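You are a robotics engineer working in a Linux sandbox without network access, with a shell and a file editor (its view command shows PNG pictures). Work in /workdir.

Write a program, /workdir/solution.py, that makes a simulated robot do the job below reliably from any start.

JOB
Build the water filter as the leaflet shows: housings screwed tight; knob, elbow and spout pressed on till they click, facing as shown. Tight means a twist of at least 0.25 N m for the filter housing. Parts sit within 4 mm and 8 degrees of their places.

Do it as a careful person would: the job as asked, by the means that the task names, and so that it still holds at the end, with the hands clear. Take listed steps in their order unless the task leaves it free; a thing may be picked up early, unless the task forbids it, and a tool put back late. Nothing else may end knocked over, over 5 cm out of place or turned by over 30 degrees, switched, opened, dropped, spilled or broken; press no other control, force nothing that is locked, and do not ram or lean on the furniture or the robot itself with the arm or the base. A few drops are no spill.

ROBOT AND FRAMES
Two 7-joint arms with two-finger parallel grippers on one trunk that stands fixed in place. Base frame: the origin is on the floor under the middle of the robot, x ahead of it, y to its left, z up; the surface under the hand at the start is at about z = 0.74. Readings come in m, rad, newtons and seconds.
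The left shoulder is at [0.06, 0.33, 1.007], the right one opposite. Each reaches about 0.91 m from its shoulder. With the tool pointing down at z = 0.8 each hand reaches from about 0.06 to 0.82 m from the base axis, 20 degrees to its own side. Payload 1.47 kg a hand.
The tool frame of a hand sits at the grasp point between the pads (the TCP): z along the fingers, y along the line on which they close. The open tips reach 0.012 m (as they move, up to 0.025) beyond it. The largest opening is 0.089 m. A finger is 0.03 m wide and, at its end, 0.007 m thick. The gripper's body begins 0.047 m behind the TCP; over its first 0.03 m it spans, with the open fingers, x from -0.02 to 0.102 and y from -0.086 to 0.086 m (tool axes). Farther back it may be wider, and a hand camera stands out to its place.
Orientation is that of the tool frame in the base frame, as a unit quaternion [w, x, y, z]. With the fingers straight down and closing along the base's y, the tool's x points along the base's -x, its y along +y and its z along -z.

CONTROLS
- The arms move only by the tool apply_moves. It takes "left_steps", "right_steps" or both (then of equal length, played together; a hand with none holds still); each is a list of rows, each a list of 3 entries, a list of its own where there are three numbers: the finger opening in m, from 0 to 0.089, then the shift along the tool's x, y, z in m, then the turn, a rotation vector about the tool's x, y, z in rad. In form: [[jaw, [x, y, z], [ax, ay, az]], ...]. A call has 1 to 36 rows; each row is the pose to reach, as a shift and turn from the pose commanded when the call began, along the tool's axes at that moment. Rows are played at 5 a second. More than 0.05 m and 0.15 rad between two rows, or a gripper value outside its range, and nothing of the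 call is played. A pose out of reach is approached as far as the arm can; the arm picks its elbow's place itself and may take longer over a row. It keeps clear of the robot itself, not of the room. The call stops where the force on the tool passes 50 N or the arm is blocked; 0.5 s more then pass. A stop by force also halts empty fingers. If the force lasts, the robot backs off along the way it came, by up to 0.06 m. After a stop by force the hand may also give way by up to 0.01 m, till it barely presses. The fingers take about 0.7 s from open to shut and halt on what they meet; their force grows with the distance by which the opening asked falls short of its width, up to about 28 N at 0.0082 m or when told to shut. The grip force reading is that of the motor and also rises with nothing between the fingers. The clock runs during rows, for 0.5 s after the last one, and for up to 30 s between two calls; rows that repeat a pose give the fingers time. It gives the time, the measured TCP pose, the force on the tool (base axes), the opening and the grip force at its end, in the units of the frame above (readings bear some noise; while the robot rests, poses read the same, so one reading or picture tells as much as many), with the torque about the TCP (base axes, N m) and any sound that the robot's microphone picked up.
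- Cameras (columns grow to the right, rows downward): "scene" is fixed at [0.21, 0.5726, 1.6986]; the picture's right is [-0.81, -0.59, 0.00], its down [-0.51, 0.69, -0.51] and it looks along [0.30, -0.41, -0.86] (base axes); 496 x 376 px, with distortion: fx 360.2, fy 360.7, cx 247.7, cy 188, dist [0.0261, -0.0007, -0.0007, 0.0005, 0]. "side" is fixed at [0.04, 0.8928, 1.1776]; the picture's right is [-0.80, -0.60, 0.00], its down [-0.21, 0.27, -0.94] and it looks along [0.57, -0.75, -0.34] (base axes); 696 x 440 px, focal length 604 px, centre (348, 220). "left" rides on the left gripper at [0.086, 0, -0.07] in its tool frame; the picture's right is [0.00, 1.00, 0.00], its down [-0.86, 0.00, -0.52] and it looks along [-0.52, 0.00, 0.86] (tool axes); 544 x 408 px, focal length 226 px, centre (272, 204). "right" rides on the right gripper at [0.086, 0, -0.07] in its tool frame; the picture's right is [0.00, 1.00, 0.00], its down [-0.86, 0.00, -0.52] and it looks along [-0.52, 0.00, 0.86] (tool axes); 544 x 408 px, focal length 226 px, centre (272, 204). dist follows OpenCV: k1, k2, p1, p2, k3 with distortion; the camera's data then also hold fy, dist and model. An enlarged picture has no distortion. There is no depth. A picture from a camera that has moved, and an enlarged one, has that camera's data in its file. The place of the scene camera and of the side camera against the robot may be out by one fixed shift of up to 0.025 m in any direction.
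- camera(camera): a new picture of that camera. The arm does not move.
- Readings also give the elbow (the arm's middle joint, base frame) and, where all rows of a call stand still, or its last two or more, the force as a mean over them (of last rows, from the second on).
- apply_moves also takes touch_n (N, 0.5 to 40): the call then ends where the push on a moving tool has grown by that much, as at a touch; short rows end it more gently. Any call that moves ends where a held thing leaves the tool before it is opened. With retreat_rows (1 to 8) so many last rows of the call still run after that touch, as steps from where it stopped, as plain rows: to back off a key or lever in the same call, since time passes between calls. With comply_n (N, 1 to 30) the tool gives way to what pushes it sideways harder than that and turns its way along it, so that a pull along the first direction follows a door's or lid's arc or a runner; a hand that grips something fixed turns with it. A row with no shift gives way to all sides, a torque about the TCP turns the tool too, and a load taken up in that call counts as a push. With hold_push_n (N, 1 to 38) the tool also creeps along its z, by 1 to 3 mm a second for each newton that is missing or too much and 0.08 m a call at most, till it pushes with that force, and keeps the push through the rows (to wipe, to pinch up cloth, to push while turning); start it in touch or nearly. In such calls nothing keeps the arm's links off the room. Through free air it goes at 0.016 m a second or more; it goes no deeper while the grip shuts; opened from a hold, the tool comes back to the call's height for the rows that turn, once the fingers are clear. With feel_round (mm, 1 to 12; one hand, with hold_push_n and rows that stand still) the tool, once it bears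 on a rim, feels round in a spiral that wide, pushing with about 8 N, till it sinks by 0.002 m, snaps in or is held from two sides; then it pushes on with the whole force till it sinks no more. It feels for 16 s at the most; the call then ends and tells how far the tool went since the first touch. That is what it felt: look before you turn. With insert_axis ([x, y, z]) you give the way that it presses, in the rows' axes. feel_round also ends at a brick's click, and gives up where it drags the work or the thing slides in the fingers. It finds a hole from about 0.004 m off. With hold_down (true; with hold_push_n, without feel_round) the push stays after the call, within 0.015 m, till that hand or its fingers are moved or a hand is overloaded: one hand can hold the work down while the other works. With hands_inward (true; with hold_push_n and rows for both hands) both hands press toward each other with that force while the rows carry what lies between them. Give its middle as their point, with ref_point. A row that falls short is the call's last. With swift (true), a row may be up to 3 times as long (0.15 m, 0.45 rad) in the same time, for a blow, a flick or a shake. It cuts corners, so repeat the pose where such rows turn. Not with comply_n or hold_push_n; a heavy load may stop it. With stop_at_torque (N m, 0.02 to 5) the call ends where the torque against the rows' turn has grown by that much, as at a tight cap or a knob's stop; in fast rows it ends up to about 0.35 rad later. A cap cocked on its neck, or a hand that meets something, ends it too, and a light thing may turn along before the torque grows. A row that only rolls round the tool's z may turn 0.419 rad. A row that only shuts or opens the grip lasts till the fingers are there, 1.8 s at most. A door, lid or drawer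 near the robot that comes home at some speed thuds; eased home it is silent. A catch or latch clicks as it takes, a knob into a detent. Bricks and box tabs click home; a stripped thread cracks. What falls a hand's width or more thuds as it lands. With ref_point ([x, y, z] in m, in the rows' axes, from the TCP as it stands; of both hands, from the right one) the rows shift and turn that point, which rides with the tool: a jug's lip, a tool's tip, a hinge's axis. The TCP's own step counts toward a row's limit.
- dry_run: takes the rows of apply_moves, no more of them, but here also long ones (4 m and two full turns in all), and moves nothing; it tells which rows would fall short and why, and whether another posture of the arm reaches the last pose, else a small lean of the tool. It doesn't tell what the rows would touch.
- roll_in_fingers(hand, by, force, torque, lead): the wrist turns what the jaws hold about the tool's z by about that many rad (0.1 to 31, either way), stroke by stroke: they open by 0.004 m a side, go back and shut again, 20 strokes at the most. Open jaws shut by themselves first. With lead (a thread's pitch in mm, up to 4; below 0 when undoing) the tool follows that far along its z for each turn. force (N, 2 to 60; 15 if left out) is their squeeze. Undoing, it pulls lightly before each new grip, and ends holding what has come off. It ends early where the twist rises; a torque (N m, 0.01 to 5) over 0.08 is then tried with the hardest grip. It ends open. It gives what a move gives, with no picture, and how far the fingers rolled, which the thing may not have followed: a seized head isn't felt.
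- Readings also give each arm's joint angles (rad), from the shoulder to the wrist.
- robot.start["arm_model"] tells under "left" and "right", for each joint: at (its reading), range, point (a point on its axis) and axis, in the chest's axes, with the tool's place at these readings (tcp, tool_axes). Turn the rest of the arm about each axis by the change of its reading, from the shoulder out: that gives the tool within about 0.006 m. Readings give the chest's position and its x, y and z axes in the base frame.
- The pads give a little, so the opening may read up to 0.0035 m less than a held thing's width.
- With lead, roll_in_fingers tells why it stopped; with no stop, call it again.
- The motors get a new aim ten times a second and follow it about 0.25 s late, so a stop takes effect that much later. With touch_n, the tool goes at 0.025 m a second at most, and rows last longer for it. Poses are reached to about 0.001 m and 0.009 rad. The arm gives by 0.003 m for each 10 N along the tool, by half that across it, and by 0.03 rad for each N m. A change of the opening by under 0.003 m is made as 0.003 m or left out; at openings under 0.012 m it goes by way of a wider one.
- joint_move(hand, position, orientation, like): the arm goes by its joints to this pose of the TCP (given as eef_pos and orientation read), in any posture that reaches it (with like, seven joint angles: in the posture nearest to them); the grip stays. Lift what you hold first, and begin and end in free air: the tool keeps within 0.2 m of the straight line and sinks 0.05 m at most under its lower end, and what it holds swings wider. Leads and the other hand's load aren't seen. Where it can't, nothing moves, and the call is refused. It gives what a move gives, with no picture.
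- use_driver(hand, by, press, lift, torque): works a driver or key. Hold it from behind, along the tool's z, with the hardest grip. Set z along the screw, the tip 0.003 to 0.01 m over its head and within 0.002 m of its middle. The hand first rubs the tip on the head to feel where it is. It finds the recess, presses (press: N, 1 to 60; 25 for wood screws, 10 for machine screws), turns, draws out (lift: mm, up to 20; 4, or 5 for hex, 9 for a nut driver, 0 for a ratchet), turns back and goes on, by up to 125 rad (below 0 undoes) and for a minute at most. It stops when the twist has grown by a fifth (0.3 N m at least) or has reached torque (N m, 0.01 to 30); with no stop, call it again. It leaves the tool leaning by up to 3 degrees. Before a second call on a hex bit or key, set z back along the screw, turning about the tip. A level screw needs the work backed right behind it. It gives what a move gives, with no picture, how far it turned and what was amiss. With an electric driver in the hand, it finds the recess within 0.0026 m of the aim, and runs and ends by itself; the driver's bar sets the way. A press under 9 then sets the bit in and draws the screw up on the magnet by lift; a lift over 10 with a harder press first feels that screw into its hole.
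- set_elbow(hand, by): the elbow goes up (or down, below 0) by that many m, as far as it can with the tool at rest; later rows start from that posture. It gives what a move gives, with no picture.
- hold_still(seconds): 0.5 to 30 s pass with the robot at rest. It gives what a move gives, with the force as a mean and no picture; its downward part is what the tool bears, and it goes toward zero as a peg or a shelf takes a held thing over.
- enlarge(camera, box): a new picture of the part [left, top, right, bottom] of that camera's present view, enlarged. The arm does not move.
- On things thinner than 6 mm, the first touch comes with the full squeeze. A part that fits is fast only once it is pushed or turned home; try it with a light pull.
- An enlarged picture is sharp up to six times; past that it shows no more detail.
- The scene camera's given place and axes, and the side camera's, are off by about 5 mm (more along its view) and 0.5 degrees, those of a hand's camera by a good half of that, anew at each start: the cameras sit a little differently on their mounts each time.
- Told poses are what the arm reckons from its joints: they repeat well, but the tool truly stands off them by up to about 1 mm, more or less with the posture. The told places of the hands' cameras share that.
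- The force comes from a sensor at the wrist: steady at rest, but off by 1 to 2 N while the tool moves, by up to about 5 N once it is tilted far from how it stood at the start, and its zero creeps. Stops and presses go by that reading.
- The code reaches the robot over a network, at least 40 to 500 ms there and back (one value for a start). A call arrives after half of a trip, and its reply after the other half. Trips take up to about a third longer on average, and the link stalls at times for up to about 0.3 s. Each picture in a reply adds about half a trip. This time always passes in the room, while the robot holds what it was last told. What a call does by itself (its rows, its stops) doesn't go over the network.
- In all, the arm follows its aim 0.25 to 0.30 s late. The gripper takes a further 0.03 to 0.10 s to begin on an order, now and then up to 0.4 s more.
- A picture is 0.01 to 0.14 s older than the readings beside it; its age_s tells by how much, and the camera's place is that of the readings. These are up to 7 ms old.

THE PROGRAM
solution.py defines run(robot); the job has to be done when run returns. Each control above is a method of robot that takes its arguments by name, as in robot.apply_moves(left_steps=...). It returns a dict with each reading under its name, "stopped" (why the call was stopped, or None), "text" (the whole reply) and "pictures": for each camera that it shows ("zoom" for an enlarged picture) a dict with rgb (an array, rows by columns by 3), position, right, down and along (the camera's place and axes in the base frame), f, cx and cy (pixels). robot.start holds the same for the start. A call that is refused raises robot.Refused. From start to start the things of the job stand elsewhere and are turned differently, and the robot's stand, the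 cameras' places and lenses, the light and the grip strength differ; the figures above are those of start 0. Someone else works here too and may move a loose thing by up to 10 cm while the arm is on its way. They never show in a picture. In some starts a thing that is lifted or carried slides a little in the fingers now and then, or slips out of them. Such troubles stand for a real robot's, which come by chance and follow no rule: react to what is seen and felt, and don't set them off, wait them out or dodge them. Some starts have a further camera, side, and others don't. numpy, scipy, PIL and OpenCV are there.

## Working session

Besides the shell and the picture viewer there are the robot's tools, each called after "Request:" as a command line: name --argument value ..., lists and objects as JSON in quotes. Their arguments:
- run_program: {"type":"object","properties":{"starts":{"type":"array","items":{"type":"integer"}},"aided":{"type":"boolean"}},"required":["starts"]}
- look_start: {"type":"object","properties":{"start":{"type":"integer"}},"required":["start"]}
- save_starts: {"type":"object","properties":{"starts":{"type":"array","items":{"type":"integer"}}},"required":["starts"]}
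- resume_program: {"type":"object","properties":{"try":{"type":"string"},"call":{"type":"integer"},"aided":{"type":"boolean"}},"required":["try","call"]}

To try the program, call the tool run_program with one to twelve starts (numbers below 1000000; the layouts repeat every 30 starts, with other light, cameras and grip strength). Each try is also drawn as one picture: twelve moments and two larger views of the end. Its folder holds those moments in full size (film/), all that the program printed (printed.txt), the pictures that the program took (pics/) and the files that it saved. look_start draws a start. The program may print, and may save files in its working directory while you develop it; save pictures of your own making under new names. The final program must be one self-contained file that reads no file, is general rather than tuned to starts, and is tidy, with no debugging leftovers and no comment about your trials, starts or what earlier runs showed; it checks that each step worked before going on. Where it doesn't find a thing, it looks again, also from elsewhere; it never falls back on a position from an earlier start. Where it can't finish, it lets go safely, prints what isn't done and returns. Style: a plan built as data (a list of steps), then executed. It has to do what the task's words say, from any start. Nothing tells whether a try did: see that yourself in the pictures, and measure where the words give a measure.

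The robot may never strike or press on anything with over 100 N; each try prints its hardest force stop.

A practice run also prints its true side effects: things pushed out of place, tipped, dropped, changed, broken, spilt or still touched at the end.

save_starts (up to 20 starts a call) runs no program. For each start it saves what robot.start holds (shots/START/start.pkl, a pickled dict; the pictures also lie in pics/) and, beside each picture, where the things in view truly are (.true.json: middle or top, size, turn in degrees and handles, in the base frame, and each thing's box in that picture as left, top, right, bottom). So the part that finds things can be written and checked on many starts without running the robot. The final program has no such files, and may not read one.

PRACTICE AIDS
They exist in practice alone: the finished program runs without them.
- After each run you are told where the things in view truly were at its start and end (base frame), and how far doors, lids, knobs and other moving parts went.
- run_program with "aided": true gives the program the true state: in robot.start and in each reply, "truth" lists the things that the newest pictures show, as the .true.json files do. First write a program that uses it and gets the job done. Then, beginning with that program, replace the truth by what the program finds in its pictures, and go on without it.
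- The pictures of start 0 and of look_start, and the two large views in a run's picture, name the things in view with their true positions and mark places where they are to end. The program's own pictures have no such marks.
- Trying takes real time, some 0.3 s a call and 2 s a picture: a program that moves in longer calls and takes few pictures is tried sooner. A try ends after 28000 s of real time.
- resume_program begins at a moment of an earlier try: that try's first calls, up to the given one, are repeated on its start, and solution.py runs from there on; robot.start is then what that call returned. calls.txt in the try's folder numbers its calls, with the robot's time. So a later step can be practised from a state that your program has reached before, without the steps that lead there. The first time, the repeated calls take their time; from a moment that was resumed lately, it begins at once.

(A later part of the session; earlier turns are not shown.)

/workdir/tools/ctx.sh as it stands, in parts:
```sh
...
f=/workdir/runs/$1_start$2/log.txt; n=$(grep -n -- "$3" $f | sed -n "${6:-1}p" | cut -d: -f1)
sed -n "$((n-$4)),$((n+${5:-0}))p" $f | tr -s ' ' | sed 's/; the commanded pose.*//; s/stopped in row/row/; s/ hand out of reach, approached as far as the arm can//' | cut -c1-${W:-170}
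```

```bash
cd /workdir; sed -n 496,690p runs/019_start11/log.txt | tr -s ' ' | sed 's/; the commanded pose.*//; s/stopped in row/row/; s/ hand out of reach, approached as far as the arm can//' | cut -c1-200
```

```text
[439 1074s] TAKE [ 0.606 -0.288 0.75 ] tap knob r c1.0 g0.0 w28 p-10 [yaw75 lean9>yaw-44 lean9] to [0.519 0.05 0.778]
[440 1079s] . r [ 0.5811 -0.3172 0.8575] w42.0 F [0.8 0.4 0.6] J3 0.5 J7 1.5 
[441 1080s] . r [ 0.6045 -0.299 0.8404] w42.0 F [ 0.9 -0.3 0.5] J3 0.4 J7 1.8 
[442 1081s] . r [ 0.604 -0.2989 0.84 ] w42.0 F [0.8 0. 0.7] J3 0.4 J7 1.8 
[443 1081s] locate v74 tap knob sup 0.80 col 0.83 moved [-0.8 -0.7 0. ] [0. 0. 0.] TRUTH-est [ 0.4 0.7 -0.5] tilt 0 yaw 48.0
[444 1082s] . r [ 0.6029 -0.2991 0.84 ] w42.0 F [0.7 0.2 0.6] J3 0.4 J7 1.8 
[445 1086s] . r [ 0.6046 -0.2941 0.7739] w42.0 F [0.8 0.2 0.7] J3 0.4 J7 1.9 
[446 1087s] . r [ 0.6047 -0.2933 0.7701] w42.0 F [0.8 0.1 0.6] J3 0.4 J7 1.9 
[447 1089s] . r [ 0.6048 -0.2933 0.7701] w27.6 F [0.9 0.2 0.5] J3 0.4 J7 1.9 
[448 1091s] . r [ 0.6052 -0.2935 0.805 ] w27.6 F [0.8 0.1 0.4] J3 0.4 J7 1.8 
[449 1097s] . r [ 0.4871 -0.0943 0.8442] w27.6 F [ 0.6 0.4 -0.2] J3 0.9 J7 -0.1 
[450 1100s] . r [0.5168 0.0526 0.8436] w27.6 F [ 0. 0.8 -0.2] J3 0.9 J7 -1.1 
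[451 1101s] . r [0.5164 0.0521 0.8436] w27.6 F [-0.3 0.7 -0.3] J3 0.9 J7 -1.1 
[452 1101s] locate v75 tap knob HELD sup 0.87 col 0.82 moved [-0.3 0.3 0.9] [-0.5 -0.5 -0. ] TRUTH-est [ 0.3 -1.8 -0.2] tilt 0 yaw -73.0
[452 1101s] held v75 tap knob True moved [-0.6 0.1 -0.1] [ 0. -3. -0.] TRUTH-est [-0.4 -1.2 0.6] tilt 0 yaw -73.0
[453 1102s] . r [0.5167 0.0522 0.8435] w27.6 F [ 0.4 0.7 -0.3] J3 0.9 J7 -1.2 
[454 1104s] . r [0.5165 0.0526 0.8444] w27.6 F [ 0.5 0.6 -0.2] J3 0.9 J7 -1.2 
[455 1106s] . r [0.5165 0.0526 0.8246] w27.6 F [ 0.3 0.8 -0.3] J3 0.9 J7 -1.1 
[456 1108s] . r [0.5166 0.0527 0.818 ] w27.6 F [-0.1 0.3 0.8] J3 0.9 J7 -1.1 row 7 (right hand): TOUCH
[457 1114s] . r [0.5124 0.054 0.8073] w27.6 F [0. 0.2 1.2] J3 0.9 J7 -1.1 row 2 (right hand): it sank and bears again, or is held from two sides; the com the right tool went since the first touch: [-0
[457 1114s] LOWERED tap knob True [-3.9 1.2 -0.7]
[458 1115s] . r [0.5125 0.054 0.8073] w27.6 F [-0.1 0.2 2.1] J3 0.9 J7 -1.1 
[459 1116s] . r [0.5126 0.0541 0.8072] w27.6 F [-1.2 -1.2 5.9] J3 0.9 J7 -1.1 
[460 1117s] . r [0.5127 0.0541 0.8071] w27.6 F [-1.7 -2. 7.6] J3 0.9 J7 -1.1 
[461 1118s] . r [0.5128 0.054 0.8071] w27.6 F [-0.7 -1.5 8.7] J3 0.9 J7 -1.1 
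[462 1119s] . r [0.5128 0.054 0.807 ] w27.6 F [-1.2 -2.1 10.3] J3 0.9 J7 -1.1 
[463 1120s] . r [0.5128 0.054 0.807 ] w27.6 F [-2.1 -1.7 11.9] J3 0.9 J7 -1.1 
[464 1120s] . r [0.5127 0.054 0.807 ] w27.6 F [-0.8 -0.9 12.6] J3 0.9 J7 -1.1 
[465 1121s] . r [0.5127 0.054 0.8069] w27.6 F [-1.4 -1.6 14.4] J3 0.9 J7 -1.1 
[466 1122s] . r [0.5128 0.0537 0.8058] w27.6 F [-0.8 -2.1 16.2] J3 0.9 J7 -1.1 heard: snap
[467 1123s] . r [0.5128 0.0537 0.8058] w27.6 F [-1.3 -0.9 3.2] J3 0.9 J7 -1.1 
[468 1124s] . r [0.5127 0.0536 0.8056] w36.4 F [ 0.4 0.8 -0.1] J3 0.9 J7 -1.1 
[469 1126s] . r [0.5097 0.0567 0.8757] w36.4 F [0.4 0.8 0.4] J3 0.9 J7 -1.2 
[469 1126s] DONE knob pressed onto the valve
[470 1131s] . r [ 0.3309 -0.5189 1.0491] w36.4 F [0.4 0.8 0. ] J3 0.3 J7 -2.0 
[471 1133s] . r [ 0.3296 -0.5195 1.05 ] w36.4 F [0.6 0.4 0. ] J3 0.0 J7 -1.8 
[471 1133s] TAKE [ 0.539 -0.101 0.748] inlet elbow r c8.6 g0.0 w40 p-60 [yaw-53 lean29>yaw9 lean59] to [0.519 0.235 0.775]
[472 1138s] . r [ 0.5588 -0.1285 0.8407] w53.6 F [1.4 0.2 0.9] J3 0.4 J7 -2.1 
[473 1139s] . r [ 0.5589 -0.1285 0.8408] w53.6 F [1.3 0.2 0.9] J3 0.4 J7 -2.1 
[474 1139s] locate v76 inlet elbow sup 0.36 col 0.76 moved [-4.7 4.7 0. ] [-0. 0. -5.5] TRUTH-est [ 4. -1. 0.4] tilt 90 yaw -65.0
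[474 1139s] SIGHT inlet elbow True [ 0.5145 -0.0833 0.7495] yaw -148.8
[475 1140s] . r [ 0.5516 -0.1254 0.84 ] w53.6 F [ 1.5 -0.4 1. ] J3 0.4 J7 -2.1 
[476 1144s] . r [ 0.5423 -0.1095 0.7743] w53.6 F [ 2. -0.2 1.1] J3 0.4 J7 -2.1 
[477 1145s] . r [ 0.5419 -0.1087 0.7698] w53.6 F [ 1.8 -0.2 1.3] J3 0.4 J7 -2.1 
[478 1146s] . r [ 0.5424 -0.1094 0.7699] w53.6 F [ 1.6 -0.2 1.1] J3 0.4 J7 -2.1 
[479 1148s] . r [ 0.5425 -0.1095 0.77 ] w42.8 F [ 1.8 -0.1 1. ] J3 0.4 J7 -2.1 
[480 1150s] . r [ 0.5421 -0.1097 0.8052] w42.8 F [ 1.8 -0.1 0.7] J3 0.4 J7 -2.1 
[481 1156s] . r [0.4985 0.2411 0.8526] w42.0 F [2.4 1.3 3.3] J3 -1.1 J7 -1.6 
[482 1157s] . r [0.4981 0.2411 0.853 ] w42.0 F [2.3 0.9 2.9] J3 -1.1 J7 -1.6 
[483 1157s] locate v77 inlet elbow HELD sup 0.37 col 0.47 moved [-4.2 -0.7 0.4] [ 1.8 -10.6 -0. ] TRUTH-est [3.8 0.8 2.8] tilt 92 yaw -162.0
[483 1157s] held v77 inlet elbow True moved [ 2. -0.5 -4. ] [ -0.1 -11.2 -0.8] TRUTH-est [3.9 1.3 3. ] tilt 92 yaw -162.0
[484 1159s] . r [0.5057 0.2436 0.8564] w42.0 F [1.4 0.6 2.4] J3 -0.8 J7 -1.8 
[485 1160s] . r [0.505 0.2429 0.8564] w42.0 F [1.3 0.9 2.1] J3 -0.8 J7 -1.8 
[486 1163s] . r [0.5048 0.243 0.8361] w42.0 F [1.5 0.5 2.3] J3 -0.8 J7 -1.8 
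[487 1165s] . r [0.5046 0.2432 0.8281] w42.0 F [1.8 0.5 2.9] J3 -0.8 J7 -1.8 row 8 (right hand): TOUCH
[488 1172s] . r [0.4984 0.2429 0.8129] w42.0 F [1.8 1. 3. ] J3 -0.8 J7 -1.7 row 2 (right hand): it sank and bears again, or is held from two sides; the com the right tool went since the first touch: [
[488 1172s] LOWERED inlet elbow True [-6.7 -0.5 -2.3]
[489 1173s] . r [0.4984 0.2429 0.8129] w42.0 F [1.2 0.2 4.4] J3 -0.8 J7 -1.7 
[490 1174s] . r [0.4983 0.2429 0.8128] w42.0 F [ 1. -0.3 6.2] J3 -0.8 J7 -1.7 
[491 1174s] . r [0.4983 0.2429 0.8128] w42.0 F [ 0.5 -0.6 7.5] J3 -0.8 J7 -1.7 
[492 1175s] . r [0.4983 0.2429 0.8128] w42.0 F [ 1.7 -0.6 9.4] J3 -0.9 J7 -1.7 
[493 1176s] . r [0.4982 0.2428 0.8127] w42.0 F [ 1. 0. 10.5] J3 -0.9 J7 -1.7 
[494 1177s] . r [0.4982 0.2428 0.8127] w42.0 F [ 0.6 -0.6 11.8] J3 -0.9 J7 -1.7 
[495 1178s] . r [0.4982 0.2428 0.8127] w42.0 F [ 0.1 -1.2 13.3] J3 -0.9 J7 -1.7 
[496 1179s] . r [0.4982 0.2428 0.8127] w42.0 F [ 1.4 0. 13.7] J3 -0.9 J7 -1.7 
[497 1179s] . r [0.4981 0.2428 0.8126] w42.0 F [ 0.1 -1.3 16.3] J3 -0.9 J7 -1.7 
[498 1180s] . r [0.4981 0.2428 0.8126] w42.0 F [-0.3 -0.7 17.5] J3 -0.9 J7 -1.7 
[499 1181s] . r [0.4981 0.2427 0.8125] w42.0 F [ 1.1 0.4 17.9] J3 -0.9 J7 -1.7 
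[500 1182s] . r [0.4981 0.2427 0.8125] w42.0 F [ 0.5 -0.1 19.3] J3 -0.9 J7 -1.7 
[501 1183s] . r [0.498 0.2427 0.8125] w42.0 F [ 0. -0.4 20.7] J3 -0.9 J7 -1.7 
[502 1184s] . r [0.498 0.2427 0.8124] w42.0 F [ 0.9 -0.1 22.7] J3 -0.9 J7 -1.7 
[503 1184s] . r [0.498 0.2427 0.8124] w42.0 F [ 0.3 -0.7 24.2] J3 -0.9 J7 -1.7 
[504 1185s] . r [0.4979 0.2429 0.8121] w42.0 F [ 1.9 0.3 24.9] J3 -0.9 J7 -1.7 
[505 1186s] . r [0.4979 0.2429 0.812 ] w42.0 F [ 1.5 -0.3 26.3] J3 -0.9 J7 -1.7 
[506 1187s] . r [0.4979 0.2429 0.8119] w42.0 F [ 0.9 0.1 27.4] J3 -0.9 J7 -1.7 
[507 1188s] . r [0.4979 0.2429 0.8118] w42.0 F [2. 0.7 3.7] J3 -0.9 J7 -1.7 
[508 1190s] . r [0.4979 0.2428 0.8117] w48.0 F [1.5 0.9 2.4] J3 -0.9 J7 -1.7 
[509 1191s] . r [0.4647 0.2373 0.8815] w48.0 F [1.6 0.7 2.5] J3 -1.0 J7 -1.7 
[510 1193s] . r [0.4646 0.238 0.8817] w0.0 F [1.8 0.9 2.5] J3 -1.0 J7 -1.7 
[511 1198s] . r [ 0.3288 -0.5185 1.0496] w0.0 F [0.3 0.5 0. ] J3 -2.7 J7 -2.1 
[512 1203s] . r [ 0.3298 -0.52 1.0495] w0.0 F [ 0.6 0.7 -0.3] J3 0.0 J7 -1.8 
[513 1208s] . r [0.5163 0.2208 0.8674] w0.0 F [0.2 0.8 0.2] J3 0.5 J7 -2.2 right: row 21 (row 21: the arm is stretched; short by 0.015 m and 0.017 rad)
[513 1208s] SHORT [ 3.1 14.1 -2.6] [ 0.79 1.26 0.5 0.36 -0.47 1.56 -2.16]
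[514 1209s] . r [0.5161 0.2219 0.865 ] w0.0 F [0.5 0.5 0. ] J3 0.5 J7 -2.2 right: row 1 (row 1: the arm is stretched; short by 0.009 m and 0.0 rad)
[514 1209s] SHORT [ 3.3 13. -17.2] [ 0.79 1.26 0.5 0.38 -0.47 1.54 -2.16]
[515 1210s] . r [0.5158 0.2236 0.862 ] w0.0 F [0.2 0.3 0.3] J3 0.5 J7 -2.2 right: row 1 (row 1: the arm is stretched; short by 0.008 m and 0.0 rad)
[515 1210s] SHORT [ 3.6 11.3 -14.2] [ 0.79 1.25 0.45 0.42 -0.42 1.52 -2.16]
[516 1211s] . r [0.5162 0.2241 0.8592] w0.0 F [ 0.3 0.3 -0.1] J3 0.4 J7 -2.2 right: row 1 (row 1: the arm is stretched; short by 0.016 m and 0.017 rad)
[516 1211s] SHORT [ 3.2 10.8 -11.4] [ 0.79 1.26 0.44 0.4 -0.42 1.52 -2.17]
[516 1211s] PRINT elbow pressed into the i: the right hand cannot reach its place
[517 1216s] . r [ 0.3306 -0.5197 1.052 ] w0.0 F [-0.1 0.8 -0.5] J3 -0.1 J7 -1.8 
[517 1216s] TAKE [0.52 0.245 0.795] inlet elbow l c0.8 g0.0 w40 p10 [yaw170 lean9>yaw170 lean9] to [0.519 0.235 0.775]
[518 1220s] . l [0.5108 0.2466 0.8931] w53.2 F [ 0. 0.5 -0.4] J3 0.5 J7 -0.0 
[519 1221s] . l [0.5102 0.2453 0.8932] w53.2 F [ 0.2 0.5 -0.1] J3 0.5 J7 -0.0 
[520 1221s] locate v78 inlet elbow sup 0.41 col 0.82 moved [-0.6 1. 0. ] [0. 0. 5.1] TRUTH-est [-1. -0.2 0. ] tilt 86 yaw 120.0
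[520 1221s] SIGHT inlet elbow True [0.5197 0.2359 0.774 ] yaw 5.1
[521 1222s] . l [0.5097 0.2461 0.8931] w53.2 F [ 0.6 0.3 -0.2] J3 0.5 J7 0.1 
[522 1226s] . l [0.5155 0.2447 0.827 ] w53.2 F [ 0.3 0.2 -0.3] J3 0.5 J7 0.2 
[523 1227s] . l [0.5157 0.2449 0.8232] w53.2 F [ 0.4 0. -0.3] J3 0.5 J7 0.2 
[524 1229s] . l [0.517 0.2465 0.822 ] w53.2 F [ 0.4 0. -0.1] J3 0.5 J7 0.2 
[525 1230s] . l [0.517 0.2469 0.8223] w42.4 F [ 0.2 0.5 -0.3] J3 0.5 J7 0.2 
[526 1232s] . l [0.5169 0.2472 0.8575] w42.4 F [ 0.5 0.4 -0.9] J3 0.5 J7 0.2 
[527 1233s] . l [0.5184 0.2457 0.8642] w42.4 F [ 0.1 0.3 -0.7] J3 0.5 J7 0.1 
[528 1234s] . l [0.5185 0.2457 0.8641] w42.4 F [ 0.1 0.6 -0.6] J3 0.5 J7 0.1 
[529 1234s] locate v79 inlet elbow HELD sup 0.36 col 0.65 moved [ 2.9 -0.5 5.1] [0.6 3.7 0. ] TRUTH-est [-5.1 0.7 -4.6] tilt 86 yaw 114.0
[529 1234s] held v79 inlet elbow True moved [0.3 0.2 0. ] [ 0.3 0.6 -2.2] TRUTH-est [-2.5 0.5 0.6] tilt 86 yaw 114.0
[530 1236s] . l [0.5181 0.2465 0.8643] w42.4 F [ 0. 0.3 -0.3] J3 0.5 J7 0.0 
[531 1237s] . l [0.5177 0.2452 0.8654] w42.4 F [ 0.2 0.2 -0.4] J3 0.5 J7 -0.0 
[532 1239s] . l [0.5172 0.2461 0.8643] w42.4 F [ 0.4 0.4 -0.2] J3 0.5 J7 0.0 
[533 1241s] . l [0.5177 0.2461 0.8442] w42.4 F [ 0.2 0. -0.5] J3 0.5 J7 0.0 
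[534 1244s] . l [0.518 0.2467 0.8333] w42.4 F [ 0.4 0.6 -0.8] J3 0.5 J7 0.1 row 10 (left hand): TOUCH
[535 1251s] . l [0.5187 0.2473 0.8224] w42.4 F [ 0.6 -0.5 0.9] J3 0.5 J7 0.1 row 2 (left hand): it sank and bears again, or is held from two sides; the comm the left tool went since the first touch: [
[535 1251s] LOWERED inlet elbow True [ 1.1 1.4 -1.2]
[536 1252s] . l [0.5187 0.2473 0.8224] w42.4 F [-0.2 -0.3 2.3] J3 0.5 J7 0.1 
[537 1252s] . l [0.5188 0.2473 0.8224] w42.4 F [-2.3 0.2 6.1] J3 0.5 J7 0.1 
[538 1253s] . l [0.5188 0.2473 0.8224] w42.4 F [-2.4 -0.8 8.2] J3 0.5 J7 0.1 
[539 1254s] . l [0.5187 0.2473 0.8224] w42.4 F [-1.7 -0.1 9.2] J3 0.5 J7 0.1 
[540 1255s] . l [0.5187 0.2473 0.8224] w42.4 F [-2.5 0. 11.1] J3 0.5 J7 0.1 
[541 1256s] . l [0.5187 0.2472 0.8223] w42.4 F [-1.8 0.8 12.3] J3 0.5 J7 0.1 
[542 1256s] . l [0.5186 0.2472 0.8223] w42.4 F [-2.9 -0.2 16. ] J3 0.5 J7 0.1 
[543 1257s] . l [0.5186 0.2472 0.8222] w42.4 F [-2.3 0.6 17.3] J3 0.5 J7 0.1 
[544 1258s] . l [0.5186 0.2472 0.8221] w42.4 F [-2.5 -0.8 18.4] J3 0.5 J7 0.1 
[545 1259s] . l [0.5184 0.2475 0.8218] w42.4 F [-1.6 -0.1 19.4] J3 0.5 J7 0.1 
[546 1260s] . l [0.5186 0.2473 0.8209] w42.4 F [-1.5 0.2 19.8] J3 0.4 J7 0.1 
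[547 1260s] . l [0.5186 0.2474 0.8206] w42.4 F [-1.4 -1.3 21. ] J3 0.4 J7 0.1 
[548 1261s] . l [0.5185 0.2472 0.8204] w42.4 F [-0.6 -0.2 22. ] J3 0.4 J7 0.1 
[549 1262s] . l [0.5187 0.247 0.8189] w42.4 F [-0.4 0. 21.4] J3 0.4 J7 0.1 
[550 1263s] . l [0.5188 0.2472 0.8179] w42.4 F [-0.6 0. 21.4] J3 0.4 J7 0.1 
[551 1264s] . l [0.5185 0.2474 0.8166] w42.4 F [ 0.7 -0.9 21.4] J3 0.4 J7 0.1 
[552 1265s] . l [0.5189 0.2471 0.8151] w42.4 F [ 0. -0.7 21.7] J3 0.4 J7 0.1 
[553 1266s] . l [0.5188 0.2471 0.815 ] w42.0 F [0.6 0.8 0.1] J3 0.4 J7 0.1 
[554 1267s] . l [0.5188 0.2471 0.815 ] w48.8 F [ 0.5 0.3 -0.5] J3 0.4 J7 0.1 
[555 1268s] . l [0.5118 0.2495 0.8847] w48.8 F [ 0.5 0.2 -0.6] J3 0.5 J7 -0.1 
[556 1270s] . l [0.512 0.2495 0.8849] w0.0 F [ 0.7 0.3 -0.4] J3 0.5 J7 -0.1 
[557 1272s] . l [0.5192 0.2354 0.8641] w0.0 F [ 0.1 0. -0.4] J3 0.5 J7 -0.5 
[558 1273s] . l [0.5191 0.2353 0.8473] w0.0 F [ 0.3 -0.1 -0.9] J3 0.5 J7 -0.5 
[559 1274s] . l [0.5197 0.2354 0.8479] w0.0 F [ 0.4 -0.2 0. ] J3 0.5 J7 -0.5 
[560 1276s] . l [0.5205 0.2351 0.8406] w0.0 F [-0.4 -0.3 0.2] J3 0.5 J7 -0.5 row 7 (left hand): TOUCH
[561 1277s] . l [0.5206 0.2348 0.8405] w0.0 F [-0.5 -0.5 2.2] J3 0.5 J7 -0.5 
[562 1278s] . l [0.5207 0.2346 0.8404] w0.0 F [-0.3 -0.8 4.3] J3 0.5 J7 -0.5 
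[563 1279s] . l [0.5205 0.2346 0.8403] w0.0 F [-1.1 -1.2 6.1] J3 0.5 J7 -0.5 
[564 1280s] . l [0.5208 0.2341 0.8403] w0.0 F [-1.2 -1.1 9.2] J3 0.5 J7 -0.5 
[565 1281s] . l [0.5212 0.2338 0.8403] w0.0 F [-1.7 -0.6 10.8] J3 0.5 J7 -0.5 
[566 1281s] . l [0.5214 0.2335 0.84 ] w0.0 F [-2.5 -1. 12.4] J3 0.5 J7 -0.5 
[567 1282s] . l [0.5214 0.2336 0.8399] w0.0 F [-1.9 -0.5 13.7] J3 0.5 J7 -0.5 
[568 1283s] . l [0.5216 0.2335 0.8399] w0.0 F [-2.3 -0.3 15.3] J3 0.5 J7 -0.5 
[569 1284s] . l [0.5216 0.2335 0.8399] w0.0 F [-2.1 0.4 16.9] J3 0.5 J7 -0.5 
[570 1285s] . l [0.5218 0.2335 0.8398] w0.0 F [-2.2 -0.6 20.2] J3 0.5 J7 -0.5 
[571 1286s] . l [0.5218 0.2334 0.8398] w0.0 F [-1.9 0.3 21.6] J3 0.5 J7 -0.5 
[572 1286s] . l [0.5217 0.2334 0.8398] w0.0 F [-2.9 0.3 23.7] J3 0.5 J7 -0.5 
[573 1287s] . l [0.5217 0.2334 0.8397] w0.0 F [-3.9 0.7 25.7] J3 0.5 J7 -0.5 
[574 1288s] . l [0.5217 0.2334 0.8397] w0.0 F [-3.9 -0.4 27.3] J3 0.5 J7 -0.5 
[575 1289s] . l [0.5216 0.2334 0.8397] w0.0 F [-3.2 0.4 28.5] J3 0.5 J7 -0.5 
[576 1290s] . l [0.5215 0.2334 0.8397] w0.0 F [-2.3 0.2 31.2] J3 0.5 J7 -0.5 
[577 1290s] . l [0.5215 0.2334 0.8397] w0.0 F [-3.1 0.3 33.5] J3 0.5 J7 -0.5 
[578 1292s] . l [0.5211 0.2333 0.8399] w0.0 F [1.1 0.3 2.1] J3 0.5 J7 -0.5 
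[579 1294s] . l [0.5186 0.235 0.91 ] w0.0 F [ 0.1 0.1 -0.2] J3 0.5 J7 -0.6 
[579 1294s] PRINT elbow pressed into the i: the inlet elbow did not click
[580 1296s] . l [0.4289 0.3378 0.9772] w88.4 F [-0.6 0.6 0.5] J3 0.0 J7 -2.3 
[582 1299s] . l [0.5983 0.2979 0.974 ] w88.4 F [-1.4 0.1 0.4] J3 0.1 J7 -1.8 
[584 1300s] . l [0.5191 0.2468 0.9741] w88.4 F [-1.2 0.7 0.6] J3 0.2 J7 -2.0 
[585 1300s] doubtful v82 []
[585 1300s] claim inlet elb 0.43 [0.517 0.245 0.795] z1.0 | inlet elb 0.43 [0.517 0.245 0.795] z1.0 | inlet elb 0.43 [0.517 0.245 0.795] z1.0 | inlet elb 0.34 [0.518 0.245 0.795] z1.0 | inlet elb 0.34
[585 1300s] TAKE [0.517 0.245 0.795] inlet elbow l c0.8 g0.0 w40 p10 [yaw172 lean9>yaw170 lean9] to [0.519 0.235 0.775]
[586 1308s] . l [0.5076 0.2471 0.8917] w53.6 F [ 0.2 0.2 -0.1] J3 0.3 J7 0.1 
[587 1309s] . l [0.5076 0.2471 0.8918] w53.6 F [ 0.1 0.2 -0.3] J3 0.3 J7 0.1 
[588 1309s] locate v83 inlet elbow sup 0.39 col 0.70 moved [ 6.3 -0.1 0. ] [ 0. 0. -4.] TRUTH-est [-4.4 0.6 0. ] tilt 86 yaw 52.0
[588 1309s] SIGHT inlet elbow True [0.5229 0.2352 0.774 ] yaw -1.9
[589 1310s] . l [0.5141 0.2473 0.8923] w53.6 F [ 0.9 -0.2 -0.5] J3 0.3 J7 -0.0 
[590 1314s] . l [0.5199 0.2464 0.8257] w53.6 F [ 0. 0.4 -0.6] J3 0.3 J7 0.0 
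[591 1315s] . l [0.5199 0.2463 0.8218] w53.6 F [ 0.3 0. -0.3] J3 0.3 J7 0.0 
[592 1317s] . l [0.5212 0.246 0.822 ] w53.6 F [ 0.5 0.2 -0.1] J3 0.3 J7 0.0 
[593 1318s] . l [0.5217 0.2465 0.8223] w42.4 F [ 0.6 0.6 -0.3] J3 0.3 J7 0.0 
[594 1320s] . l [0.5215 0.2461 0.8576] w42.4 F [ 0.3 -0.3 -1.1] J3 0.3 J7 -0.0 
[595 1321s] . l [0.5179 0.2459 0.8641] w42.4 F [ 0.5 0.7 -0.6] J3 0.3 J7 0.0 
[596 1322s] . l [0.5183 0.246 0.8643] w42.4 F [ 0.7 0.3 -0.3] J3 0.3 J7 0.0 
[597 1322s] locate v84 inlet elbow HELD sup 0.40 col 0.69 moved [-0.9 0.2 3.8] [ 0.9 5.3 -0. ] TRUTH-est [-4.1 1. -3.6] tilt 86 yaw 53.0
[597 1322s] held v84 inlet elbow False moved [0. 0. 0.] [0. 0. 0.] TRUTH-est [-4.1 0.6 0. ] tilt 86 yaw 53.0
[597 1322s] PRINT elbow pressed into the i: the inlet elbow has turned in the fingers
[598 1323s] . l [0.5179 0.2462 0.8998] w42.4 F [ 0.1 0.1 -0.9] J3 0.3 J7 0.0 
[599 1324s] . l [0.5157 0.2459 0.8614] w42.4 F [ 0.4 0.1 -1.2] J3 0.3 J7 0.1 
[600 1326s] . l [0.5155 0.246 0.8613] w42.4 F [ 0.3 0.5 -0.9] J3 0.3 J7 0.1 
[601 1328s] . l [0.516 0.246 0.8415] w42.4 F [ 0.2 0.3 -0.4] J3 0.3 J7 0.1 
[602 1330s] . l [0.5161 0.2462 0.8362] w42.4 F [ 0.3 -0.2 0. ] J3 0.3 J7 0.1 row 6 (left hand): TOUCH
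[603 1347s] . l [0.5146 0.249 0.8304] w42.0 F [3.2 4.7 9.3] J3 0.3 J7 0.1 the left tool went since the first touch: [-0.002, 0.0028, -0.0057]
[603 1347s] LOWERED inlet elbow True [-0.6 3. 8.1]
[604 1348s] . l [0.5145 0.249 0.8303] w48.4 F [ 0.6 0. -0.6] J3 0.3 J7 0.1 
[605 1350s] . l [0.5056 0.2473 0.8952] w48.4 F [ 0.5 0.5 -0.8] J3 0.3 J7 0.0 
[605 1350s] SHORT [2.7 2.6 5.2] [-0.08 -0.07 0.27 2.39 0.01 0.65 0.04]
[606 1353s] . l [0.4262 0.3411 0.977 ] w88.4 F [-0.9 0.5 0.6] J3 -0.3 J7 -2.1 
[608 1355s] . l [0.5969 0.3014 0.9724] w88.8 F [-1.9 0.8 1.2] J3 -0.3 J7 -1.9 
[610 1357s] . l [0.5177 0.2501 0.9731] w88.4 F [-0.8 0.8 0.1] J3 -0.2 J7 -2.0 
[611 1357s] doubtful v87 [('inlet elbow', [0.517, 0.248, 0.803])]
[611 1357s] claim inlet elb 0.36 [0.525 0.256 0.8 ] z1.0 | inlet elb 0.32 [0.523 0.244 0.795] z1.0 | inlet elb 0.30 [0.524 0.252 0.799] z1.0 | inlet elb 0.29 [0.523 0.243 0.795] z1.0 | inlet elb 0.29 
[612 1362s] . l [0.4705 0.0732 1.0611] w88.4 F [-0.5 0.5 0.5] J3 0.0 J7 -1.9 
```

```bash
cd /workdir; grep -h "inlet elbow" runs/01[5679]_start*/log.txt | grep "locate\|held" | cut -c1-190 | head -70; cat tools/lib.py; cat tools/show.py
```

```text
[445 1049s] locate v66 inlet elbow  sup 0.83 col 0.82 moved [0.2 0.6 0. ] [ 0.   0.  -0.1] TRUTH-est [0.4 0.8 0.1] tilt 90 yaw -79.0
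[465 1085s] locate v69 inlet elbow  sup 0.90 col 0.83 moved [-0.5  0.3  0. ] [ 0.   0.  -0.3] TRUTH-est [0.7 0.5 0.4] tilt 90 yaw -119.0
[474 1100s] locate v70 inlet elbow HELD sup 0.89 col 0.77 moved [-0.3 -0.   0.2] [ 0.  -0.2 -0. ] TRUTH-est [-0.1 -0.2 -0.4] tilt 0 yaw -90.0
[474 1100s] held v70 inlet elbow True moved [-0.3  0.   0. ] [-0.4 -0.1  0.4] TRUTH-est [-0.3 -0.2  0. ] tilt 0 yaw -90.0
[514 1148s] locate v71 inlet elbow  sup 0.93 col 0.69 moved [-1.  -0.3  0. ] [ 0.   0.  -2.1] TRUTH-est [-0.2  0.8  0. ] tilt 0 yaw -92.0
[496 1239s] locate v79 inlet elbow  sup 0.79 col 0.83 moved [0.6 0.  0. ] [ 0.  -0.   1.2] TRUTH-est [-0.4  0.7  1.1] tilt 90 yaw -168.0
[504 1252s] locate v80 inlet elbow  sup 0.74 col 0.83 moved [-0.1  0.3  0. ] [-0.   0.  -0.1] TRUTH-est [0.7 0.4 1.1] tilt 90 yaw -168.0
[515 1275s] locate v81 inlet elbow HELD sup 0.80 col 0.83 moved [ 0.1 -0.   1.5] [-0.2 -1.4 -0. ] TRUTH-est [-0.1  0.1  1.1] tilt 0 yaw 91.0
[515 1275s] held v81 inlet elbow True moved [-2.  -0.  -0.2] [-0.2 -2.7  0.4] TRUTH-est [-1.2  0.3  0.9] tilt 0 yaw 91.0
[526 1300s] locate v82 inlet elbow  sup 0.90 col 0.82 moved [-0.1  0.1  0. ] [0.  0.  2.5] TRUTH-est [ 1.   1.  -0.3] tilt 0 yaw 93.0
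[537 1322s] locate v83 inlet elbow HELD sup 0.70 col 0.51 moved [-1.   0.2 -0.3] [0.1 0.7 0. ] TRUTH-est [-0.2  0.4  0.7] tilt 2 yaw -89.0
[537 1322s] held v83 inlet elbow True moved [-0.8  0.  -0.1] [-1.  -0.9 -1.1] TRUTH-est [-0.3  0.5  0.4] tilt 2 yaw -89.0
[557 1356s] locate v84 inlet elbow  sup 0.92 col 0.77 moved [ 0.2 -0.2  0. ] [0.  0.  0.4] TRUTH-est [-0.5  0.8  0. ] tilt 0 yaw -90.0
[499 1154s] locate v74 inlet elbow  sup 0.88 col 0.80 moved [0.3 0.4 0. ] [0.  0.  0.5] TRUTH-est [-0.1  0.6  0.1] tilt 90 yaw 47.0
[510 1173s] locate v75 inlet elbow HELD sup 0.80 col 0.83 moved [ 0.2 -0.2  0.6] [-0.1 -0.1 -0. ] TRUTH-est [ 0.5 -0.6  0.1] tilt 90 yaw -140.0
[510 1173s] held v75 inlet elbow True moved [-0.7 -0.1 -0.1] [ 0.1 -0.5 -0.5] TRUTH-est [ 0.3 -0.1  0.7] tilt 90 yaw -140.0
[521 1195s] locate v76 inlet elbow  sup 0.79 col 0.82 moved [-0.8  0.4  0. ] [-0.   0.  -0.6] TRUTH-est [ 0.8 -0.4  0.1] tilt 90 yaw -140.0
[530 1213s] locate v77 inlet elbow HELD sup 0.77 col 0.59 moved [ 0.  -0.2 -0.1] [-0.9 -0.1 -0. ] TRUTH-est [ 0.6 -0.1  0.7] tilt 0 yaw 15.0
[530 1213s] held v77 inlet elbow True moved [ 0.2 -0.  -0. ] [-0.1 -0.5 -0.3] TRUTH-est [ 0.6 -0.4  0.7] tilt 0 yaw 15.0
[543 1257s] locate v78 inlet elbow  sup 0.91 col 0.83 moved [-0.3 -0.9  0. ] [0.  0.  4.1] TRUTH-est [ 0.7  0.  -0.3] tilt 0 yaw 19.0
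[552 1272s] locate v79 inlet elbow HELD sup 0.92 col 0.81 moved [-0.  -0.2  0.8] [-0.1 -0.  -0. ] TRUTH-est [ 0.3  1.8 -0.6] tilt 0 yaw -90.0
[552 1272s] held v79 inlet elbow True moved [ 0.1 -0.1  0.1] [0.  0.4 0.1] TRUTH-est [0.2 1.6 0.3] tilt 0 yaw -90.0
[567 1292s] locate v80 inlet elbow  sup 0.89 col 0.83 moved [-1.1 -0.9  0. ] [0.  0.  0.2] TRUTH-est [0.4 1.2 0. ] tilt 0 yaw -90.0
[439 1129s] locate v65 inlet elbow  sup 0.86 col 0.81 moved [-1.1 -0.1  0. ] [-0.   0.   0.2] TRUTH-est [-0.2  0.5  0.1] tilt 90 yaw -66.0
[449 1150s] locate v66 inlet elbow HELD sup 0.74 col 0.81 moved [ 0.8 -0.1  0.4] [-0.1 -0.9  0. ] TRUTH-est [-1.   0.4  0.3] tilt 1 yaw 90.0
[449 1150s] held v66 inlet elbow True moved [-0.5 -0.1 -0.1] [-0.1 -0.8 -0.2] TRUTH-est [-0.4  0.4  0.3] tilt 1 yaw 90.0
[459 1172s] locate v67 inlet elbow  sup 0.87 col 0.73 moved [-0.1 -0.8  0. ] [ 0.   0.  -0.7] TRUTH-est [-0.9  0.7 -0.3] tilt 0 yaw 89.0
[468 1190s] locate v68 inlet elbow HELD sup 0.82 col 0.74 moved [ 1.5 -0.3 -0.3] [ 0.1  0.5 -0. ] TRUTH-est [-0.8  0.4  0.9] tilt 0 yaw -90.0
[468 1190s] held v68 inlet elbow True moved [-1.5  0.   0.1] [ 0.1  0.5 -0.3] TRUTH-est [-0.8  0.4  0.9] tilt 0 yaw -90.0
[486 1216s] locate v69 inlet elbow  sup 0.87 col 0.82 moved [-1.  -0.5  0. ] [ 0.   0.  -0.6] TRUTH-est [-0.3  0.8  0. ] tilt 0 yaw -91.0
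[435 1072s] locate v64 inlet elbow  sup 0.84 col 0.82 moved [0.3 0.6 0. ] [-0.   0.   0.2] TRUTH-est [0.1 0.6 0.1] tilt 90 yaw -79.0
[443 1086s] locate v65 inlet elbow HELD sup 0.82 col 0.79 moved [-0.2 -0.2  0.2] [-0.2  0.2  0. ] TRUTH-est [ 0.4 -0.1  0.1] tilt 90 yaw -40.0
[443 1086s] held v65 inlet elbow True moved [-0.5 -0.1  0. ] [-0.2 -0.1 -0.1] TRUTH-est [ 0.6 -0.   0.3] tilt 90 yaw -40.0
[452 1105s] locate v66 inlet elbow  sup 0.90 col 0.81 moved [-0.2  0.1  0. ] [-0.   0.  -0.1] TRUTH-est [1.2 0.9 0.1] tilt 90 yaw -40.0
[462 1124s] locate v67 inlet elbow HELD sup 0.74 col 0.64 moved [ 0.2 -2.   0.3] [-1.1 -0.1  0. ] TRUTH-est [ 1.1  1.6 -0.7] tilt 0 yaw 15.0
[462 1124s] held v67 inlet elbow True moved [-0.1  0.2 -0. ] [-0.1 -0.6 -0.2] TRUTH-est [ 1.1 -0.4 -0.5] tilt 0 yaw 15.0
[473 1145s] locate v68 inlet elbow  sup 0.85 col 0.83 moved [-0.9  0.2  0. ] [ 0.   0.  -0.6] TRUTH-est [ 0.7  0.2 -0.3] tilt 0 yaw 14.0
[481 1160s] locate v69 inlet elbow HELD sup 0.93 col 0.81 moved [ 0.  -0.4  0.3] [-0.4 -0.   0. ] TRUTH-est [ 0.5  0.4 -0.1] tilt 0 yaw -89.0
[481 1160s] held v69 inlet elbow True moved [ 0.4 -0.   0.1] [0.2 0.6 0.4] TRUTH-est [0.5 0.4 0.1] tilt 0 yaw -89.0
[497 1181s] locate v70 inlet elbow  sup 0.79 col 0.83 moved [-0.8  0.9  0. ] [ 0.   0.  -0.2] TRUTH-est [ 0.5 -0.3  0. ] tilt 0 yaw -90.0
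[416 1136s] locate v61 inlet elbow  sup 0.88 col 0.83 moved [0.6 0.3 0. ] [0.  0.  1.5] TRUTH-est [-1.1 -0.1  0.1] tilt 90 yaw -86.0
[426 1157s] locate v62 inlet elbow HELD sup 0.81 col 0.80 moved [-1.  -1.3  1.3] [-1.4  0.3 -0.7] TRUTH-est [-0.9  0.2  0.4] tilt 31 yaw -1.0
[426 1157s] held v62 inlet elbow True moved [-2.6 -0.1 -0.1] [-0.1 -1.7 -0.2] TRUTH-est [-0.8  0.9  0.7] tilt 31 yaw -1.0
[445 1201s] locate v66 inlet elbow  sup 0.19 col 0.06 moved [-5.5 -6.6  0. ] [-0.  0.  2.] TRUTH-est [  1.9  -9.8 -10.8] tilt 90 yaw -52.0
[457 1227s] locate v70 inlet elbow  sup 0.20 col 0.06 moved [-5.8 -6.7  0. ] [-0.   0.   1.9] TRUTH-est [  2.2  -9.7 -10.8] tilt 90 yaw -52.0
[469 1251s] locate v74 inlet elbow  sup 0.19 col 0.06 moved [-6.1 -6.4  0. ] [-0.   0.   1.7] TRUTH-est [  2.5 -10.  -10.8] tilt 90 yaw -52.0
[433 1077s] locate v64 inlet elbow  sup 0.79 col 0.83 moved [-0.7 -0.2  0. ] [0.  0.  0.5] TRUTH-est [-0.   0.3  0.4] tilt 90 yaw 59.0
[442 1094s] locate v65 inlet elbow HELD sup 0.74 col 0.80 moved [-0.8 -0.9 -0.1] [-0.2  0.2  0. ] TRUTH-est [0.5 0.6 1. ] tilt 90 yaw -40.0
[442 1094s] held v65 inlet elbow True moved [-1.1  0.   0. ] [ 0.1 -0.1 -0.2] TRUTH-est [0.5 0.6 0.9] tilt 90 yaw -40.0
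[453 1114s] locate v66 inlet elbow  sup 0.85 col 0.83 moved [1.  0.2 0. ] [-0.  -0.  -0.6] TRUTH-est [ 0.  -0.2  0.1] tilt 90 yaw -40.0
[463 1132s] locate v67 inlet elbow HELD sup 0.78 col 0.83 moved [ 1.5  0.1 -0. ] [ 0.1 -0.9 -0. ] TRUTH-est [-1.3 -0.8 -0.6] tilt 0 yaw 105.0
[463 1132s] held v67 inlet elbow True moved [ 0.3 -0.  -0.1] [-0.  -0.9 -0.6] TRUTH-est [ 0.4 -0.7 -0.4] tilt 0 yaw 105.0
[474 1160s] locate v68 inlet elbow  sup 0.88 col 0.69 moved [ 0.4 -0.9  0. ] [0.  0.  0.4] TRUTH-est [-0.4  1.  -0.3] tilt 0 yaw 105.0
[484 1179s] locate v69 inlet elbow HELD sup 0.72 col 0.78 moved [ 1.5 -0.2 -1. ] [ 0.   0.2 -0. ] TRUTH-est [-0.8  0.3  1.9] tilt 2 yaw -90.0
[484 1179s] held v69 inlet elbow True moved [-1.   0.1  0. ] [1.2 0.4 0.3] TRUTH-est [-0.3  0.1  1.2] tilt 2 yaw -90.0
[498 1213s] locate v70 inlet elbow  sup 0.83 col 0.80 moved [-1.3 -0.5  0. ] [0.  0.  1.3] TRUTH-est [-0.2  0.3  0. ] tilt 0 yaw -89.0
[474 1139s] locate v76 inlet elbow  sup 0.36 col 0.76 moved [-4.7  4.7  0. ] [-0.   0.  -5.5] TRUTH-est [ 4.  -1.   0.4] tilt 90 yaw -65.0
[483 1157s] locate v77 inlet elbow HELD sup 0.37 col 0.47 moved [-4.2 -0.7  0.4] [  1.8 -10.6  -0. ] TRUTH-est [3.8 0.8 2.8] tilt 92 yaw -162.0
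[483 1157s] held v77 inlet elbow True moved [ 2.  -0.5 -4. ] [ -0.1 -11.2  -0.8] TRUTH-est [3.9 1.3 3. ] tilt 92 yaw -162.0
[520 1221s] locate v78 inlet elbow  sup 0.41 col 0.82 moved [-0.6  1.   0. ] [0.  0.  5.1] TRUTH-est [-1.  -0.2  0. ] tilt 86 yaw 120.0
[529 1234s] locate v79 inlet elbow HELD sup 0.36 col 0.65 moved [ 2.9 -0.5  5.1] [0.6 3.7 0. ] TRUTH-est [-5.1  0.7 -4.6] tilt 86 yaw 114.0
[529 1234s] held v79 inlet elbow True moved [0.3 0.2 0. ] [ 0.3  0.6 -2.2] TRUTH-est [-2.5  0.5  0.6] tilt 86 yaw 114.0
[588 1309s] locate v83 inlet elbow  sup 0.39 col 0.70 moved [ 6.3 -0.1  0. ] [ 0.  0. -4.] TRUTH-est [-4.4  0.6  0. ] tilt 86 yaw 52.0
[597 1322s] locate v84 inlet elbow HELD sup 0.40 col 0.69 moved [-0.9  0.2  3.8] [ 0.9  5.3 -0. ] TRUTH-est [-4.1  1.  -3.6] tilt 86 yaw 53.0
[597 1322s] held v84 inlet elbow False moved [0. 0. 0.] [0. 0. 0.] TRUTH-est [-4.1  0.6  0. ] tilt 86 yaw 53.0
[463 1229s] locate v70 inlet elbow  sup 0.87 col 0.83 moved [ 0.5 -0.3  0. ] [ 0.  -0.   0.1] TRUTH-est [0.2 1.9 0.1] tilt 90 yaw -82.0
[478 1284s] locate v74 inlet elbow  sup 0.84 col 0.83 moved [ 0.  -0.2  0. ] [0.  0.  0.2] TRUTH-est [0.5 1.7 0.1] tilt 90 yaw -82.0
[492 1335s] locate v78 inlet elbow  sup 0.85 col 0.83 moved [0.  0.1 0. ] [-0.  -0.   0.3] TRUTH-est [0.6 1.4 0.1] tilt 90 yaw -82.0
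[505 1383s] locate v82 inlet elbow  sup 0.88 col 0.83 moved [ 0.5 -0.2  0. ] [0.  0.  0.2] TRUTH-est [0.3 1.7 0.1] tilt 90 yaw -82.0
[519 1436s] locate v86 inlet elbow  sup 0.82 col 0.83 moved [ 0.2 -0.5  0. ] [ 0.  -0.   0.2] TRUTH-est [0.4 1.8 0.1] tilt 90 yaw -82.0
import sys, os, glob, pickle, time, json
os.environ['OMP_NUM_THREADS']='1'; os.environ['OPENBLAS_NUM_THREADS']='1'
src=''.join(open(f).read() for f in sorted(glob.glob('/workdir/src/*.py')))
exec(compile(src,'src','exec'))
np.set_printoptions(precision=4, suppress=True, linewidth=200)
class FakeRobot:
    def __init__(s,n): s.start=pickle.load(open(f'/workdir/shots/{n%30}/start.pkl','rb'))
def load_view(path,hands):
    d=pickle.load(open(path,'rb')); h=hands[d['side']]; h.opening=d['opening']
    v=View(h,d['pic']); v.saved=d; return v
def load_run(dirn,n):
    r=FakeRobot(n); hands={s:Hand(r,s) for s in ('left','right')}
    return hands,[load_view(f,hands) for f in sorted(glob.glob(dirn+'/v*.pkl'))]
def survey_dir(n): return '/workdir/runs/%s_start%d'%('011' if n==0 else '012',n)
def bgr(v): return cv2.cvtColor((v.rgb*255).astype('u1'),cv2.COLOR_RGB2BGR)
def draw(v,things,scale=1,img=None,col=(0,255,0),screens=()):
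    if img is None: img=cv2.resize(bgr(v),None,fx=scale,fy=scale,interpolation=cv2.INTER_CUBIC)
    for kind,T in things:
        m=v.visible_edges(T,kind,screens)
        for p in m.pixels: cv2.circle(img,(int(round(((p[0]+.5)*scale-.5)*16)),int(round(((p[1]+.5)*scale-.5)*16))),int(16*0.8),col,-1,cv2.LINE_AA,4)
    return img
def montage(imgs,cols,path,scale=1):
    h=max(i.shape[0] for i in imgs); w=max(i.shape[1] for i in imgs); rows=(len(imgs)+cols-1)//cols
    out=np.zeros((rows*h,cols*w,3),'u1')
    for k,i in enumerate(imgs): out[k//cols*h:k//cols*h+i.shape[0],k%cols*w:k%cols*w+i.shape[1]]=i
    cv2.imwrite(path,cv2.resize(out,None,fx=scale,fy=scale,interpolation=cv2.INTER_AREA))
KINDS={k.name:k for k in [BASE,RING,PLUG,HOUSING,KNOB,ELBOW,CUP,GRATE,SPOUT,RACK,STAND,LEAFLET,*CARTRIDGES.values()]}
def load_scene(n):
    d={}
    for f in glob.glob('/workdir/exp/scenes*.pkl'): d.update(pickle.load(open(f,'rb')))
    S=Scene(); S.things=[Thing(KINDS[k],T) for k,T in d[n]]; r=FakeRobot(n)
    return S,[Hand(r,s) for s in ('left','right')]
def describe(m):
    if not m: return 'none'
    h=m.hold; G=m.target.pose@h
    f=lambda T:'yaw%d lean%d'%(heading(-T[:3,0])/DEG,angle_between(T[:3,2],-Z)/DEG)
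    return '%s c%.1f w%.0f p%d>%s z%.1f %s'%(m.hand.side[0],m.cost,m.grip.width*1000,m.grip.pitch,f(G),m.target.pose[2,2],m.target.pose[:2,3].round(2))
def restore(v,hands):
    """scene and hand state as they were when the view was taken"""
    d=v.saved; h=hands[d['side']]; h.lens_error=d['lens']; h.offset=d.get('offset',np.eye(4)); h.wood=d['wood']
    S=Scene()
    for t in d['things']:
        if t[0] in KINDS: S.things.append(Thing(KINDS[t[0]],t[1])); S.things[-1].built_in=len(t)>2 and t[2]
    for h_ in S.every(HOUSING):
        for t in S.things: t.fast|=bool(h_.built_in and t.built_in and np.linalg.norm((t.middle-h_.middle)[:2])<0.01)
    return S
# show.py run start:view ...   overlays of held thing / scene
exec(open('/workdir/tools/lib.py').read())
ims=[]; run=sys.argv[1]
for a in sys.argv[2:]:
    n,k=map(int,a.split(':')); hands={s:Hand(FakeRobot(n),s) for s in ('left','right')}
    v=load_view(f'/workdir/runs/{run}_start{n}/v{k:03d}.pkl',hands); S=restore(v,hands); d=v.saved
    th=[(KINDS[d['held']],v.tool@d['hold'])] if d['held'] else [(t.kind,t.pose) for t in S.things if t.kind not in (LEAFLET,BASE) and v.may_show(t.kind,t.pose)]
    W=int(os.environ.get('W',480)); im=cv2.resize(draw(v,th,1),(W,W*3//4)); cv2.putText(im,a,(5,20),0,.7,(0,255,255),2); ims.append(im)
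montage(ims,min(len(ims),int(os.environ.get('C',3))),'/tmp/m.png')
```

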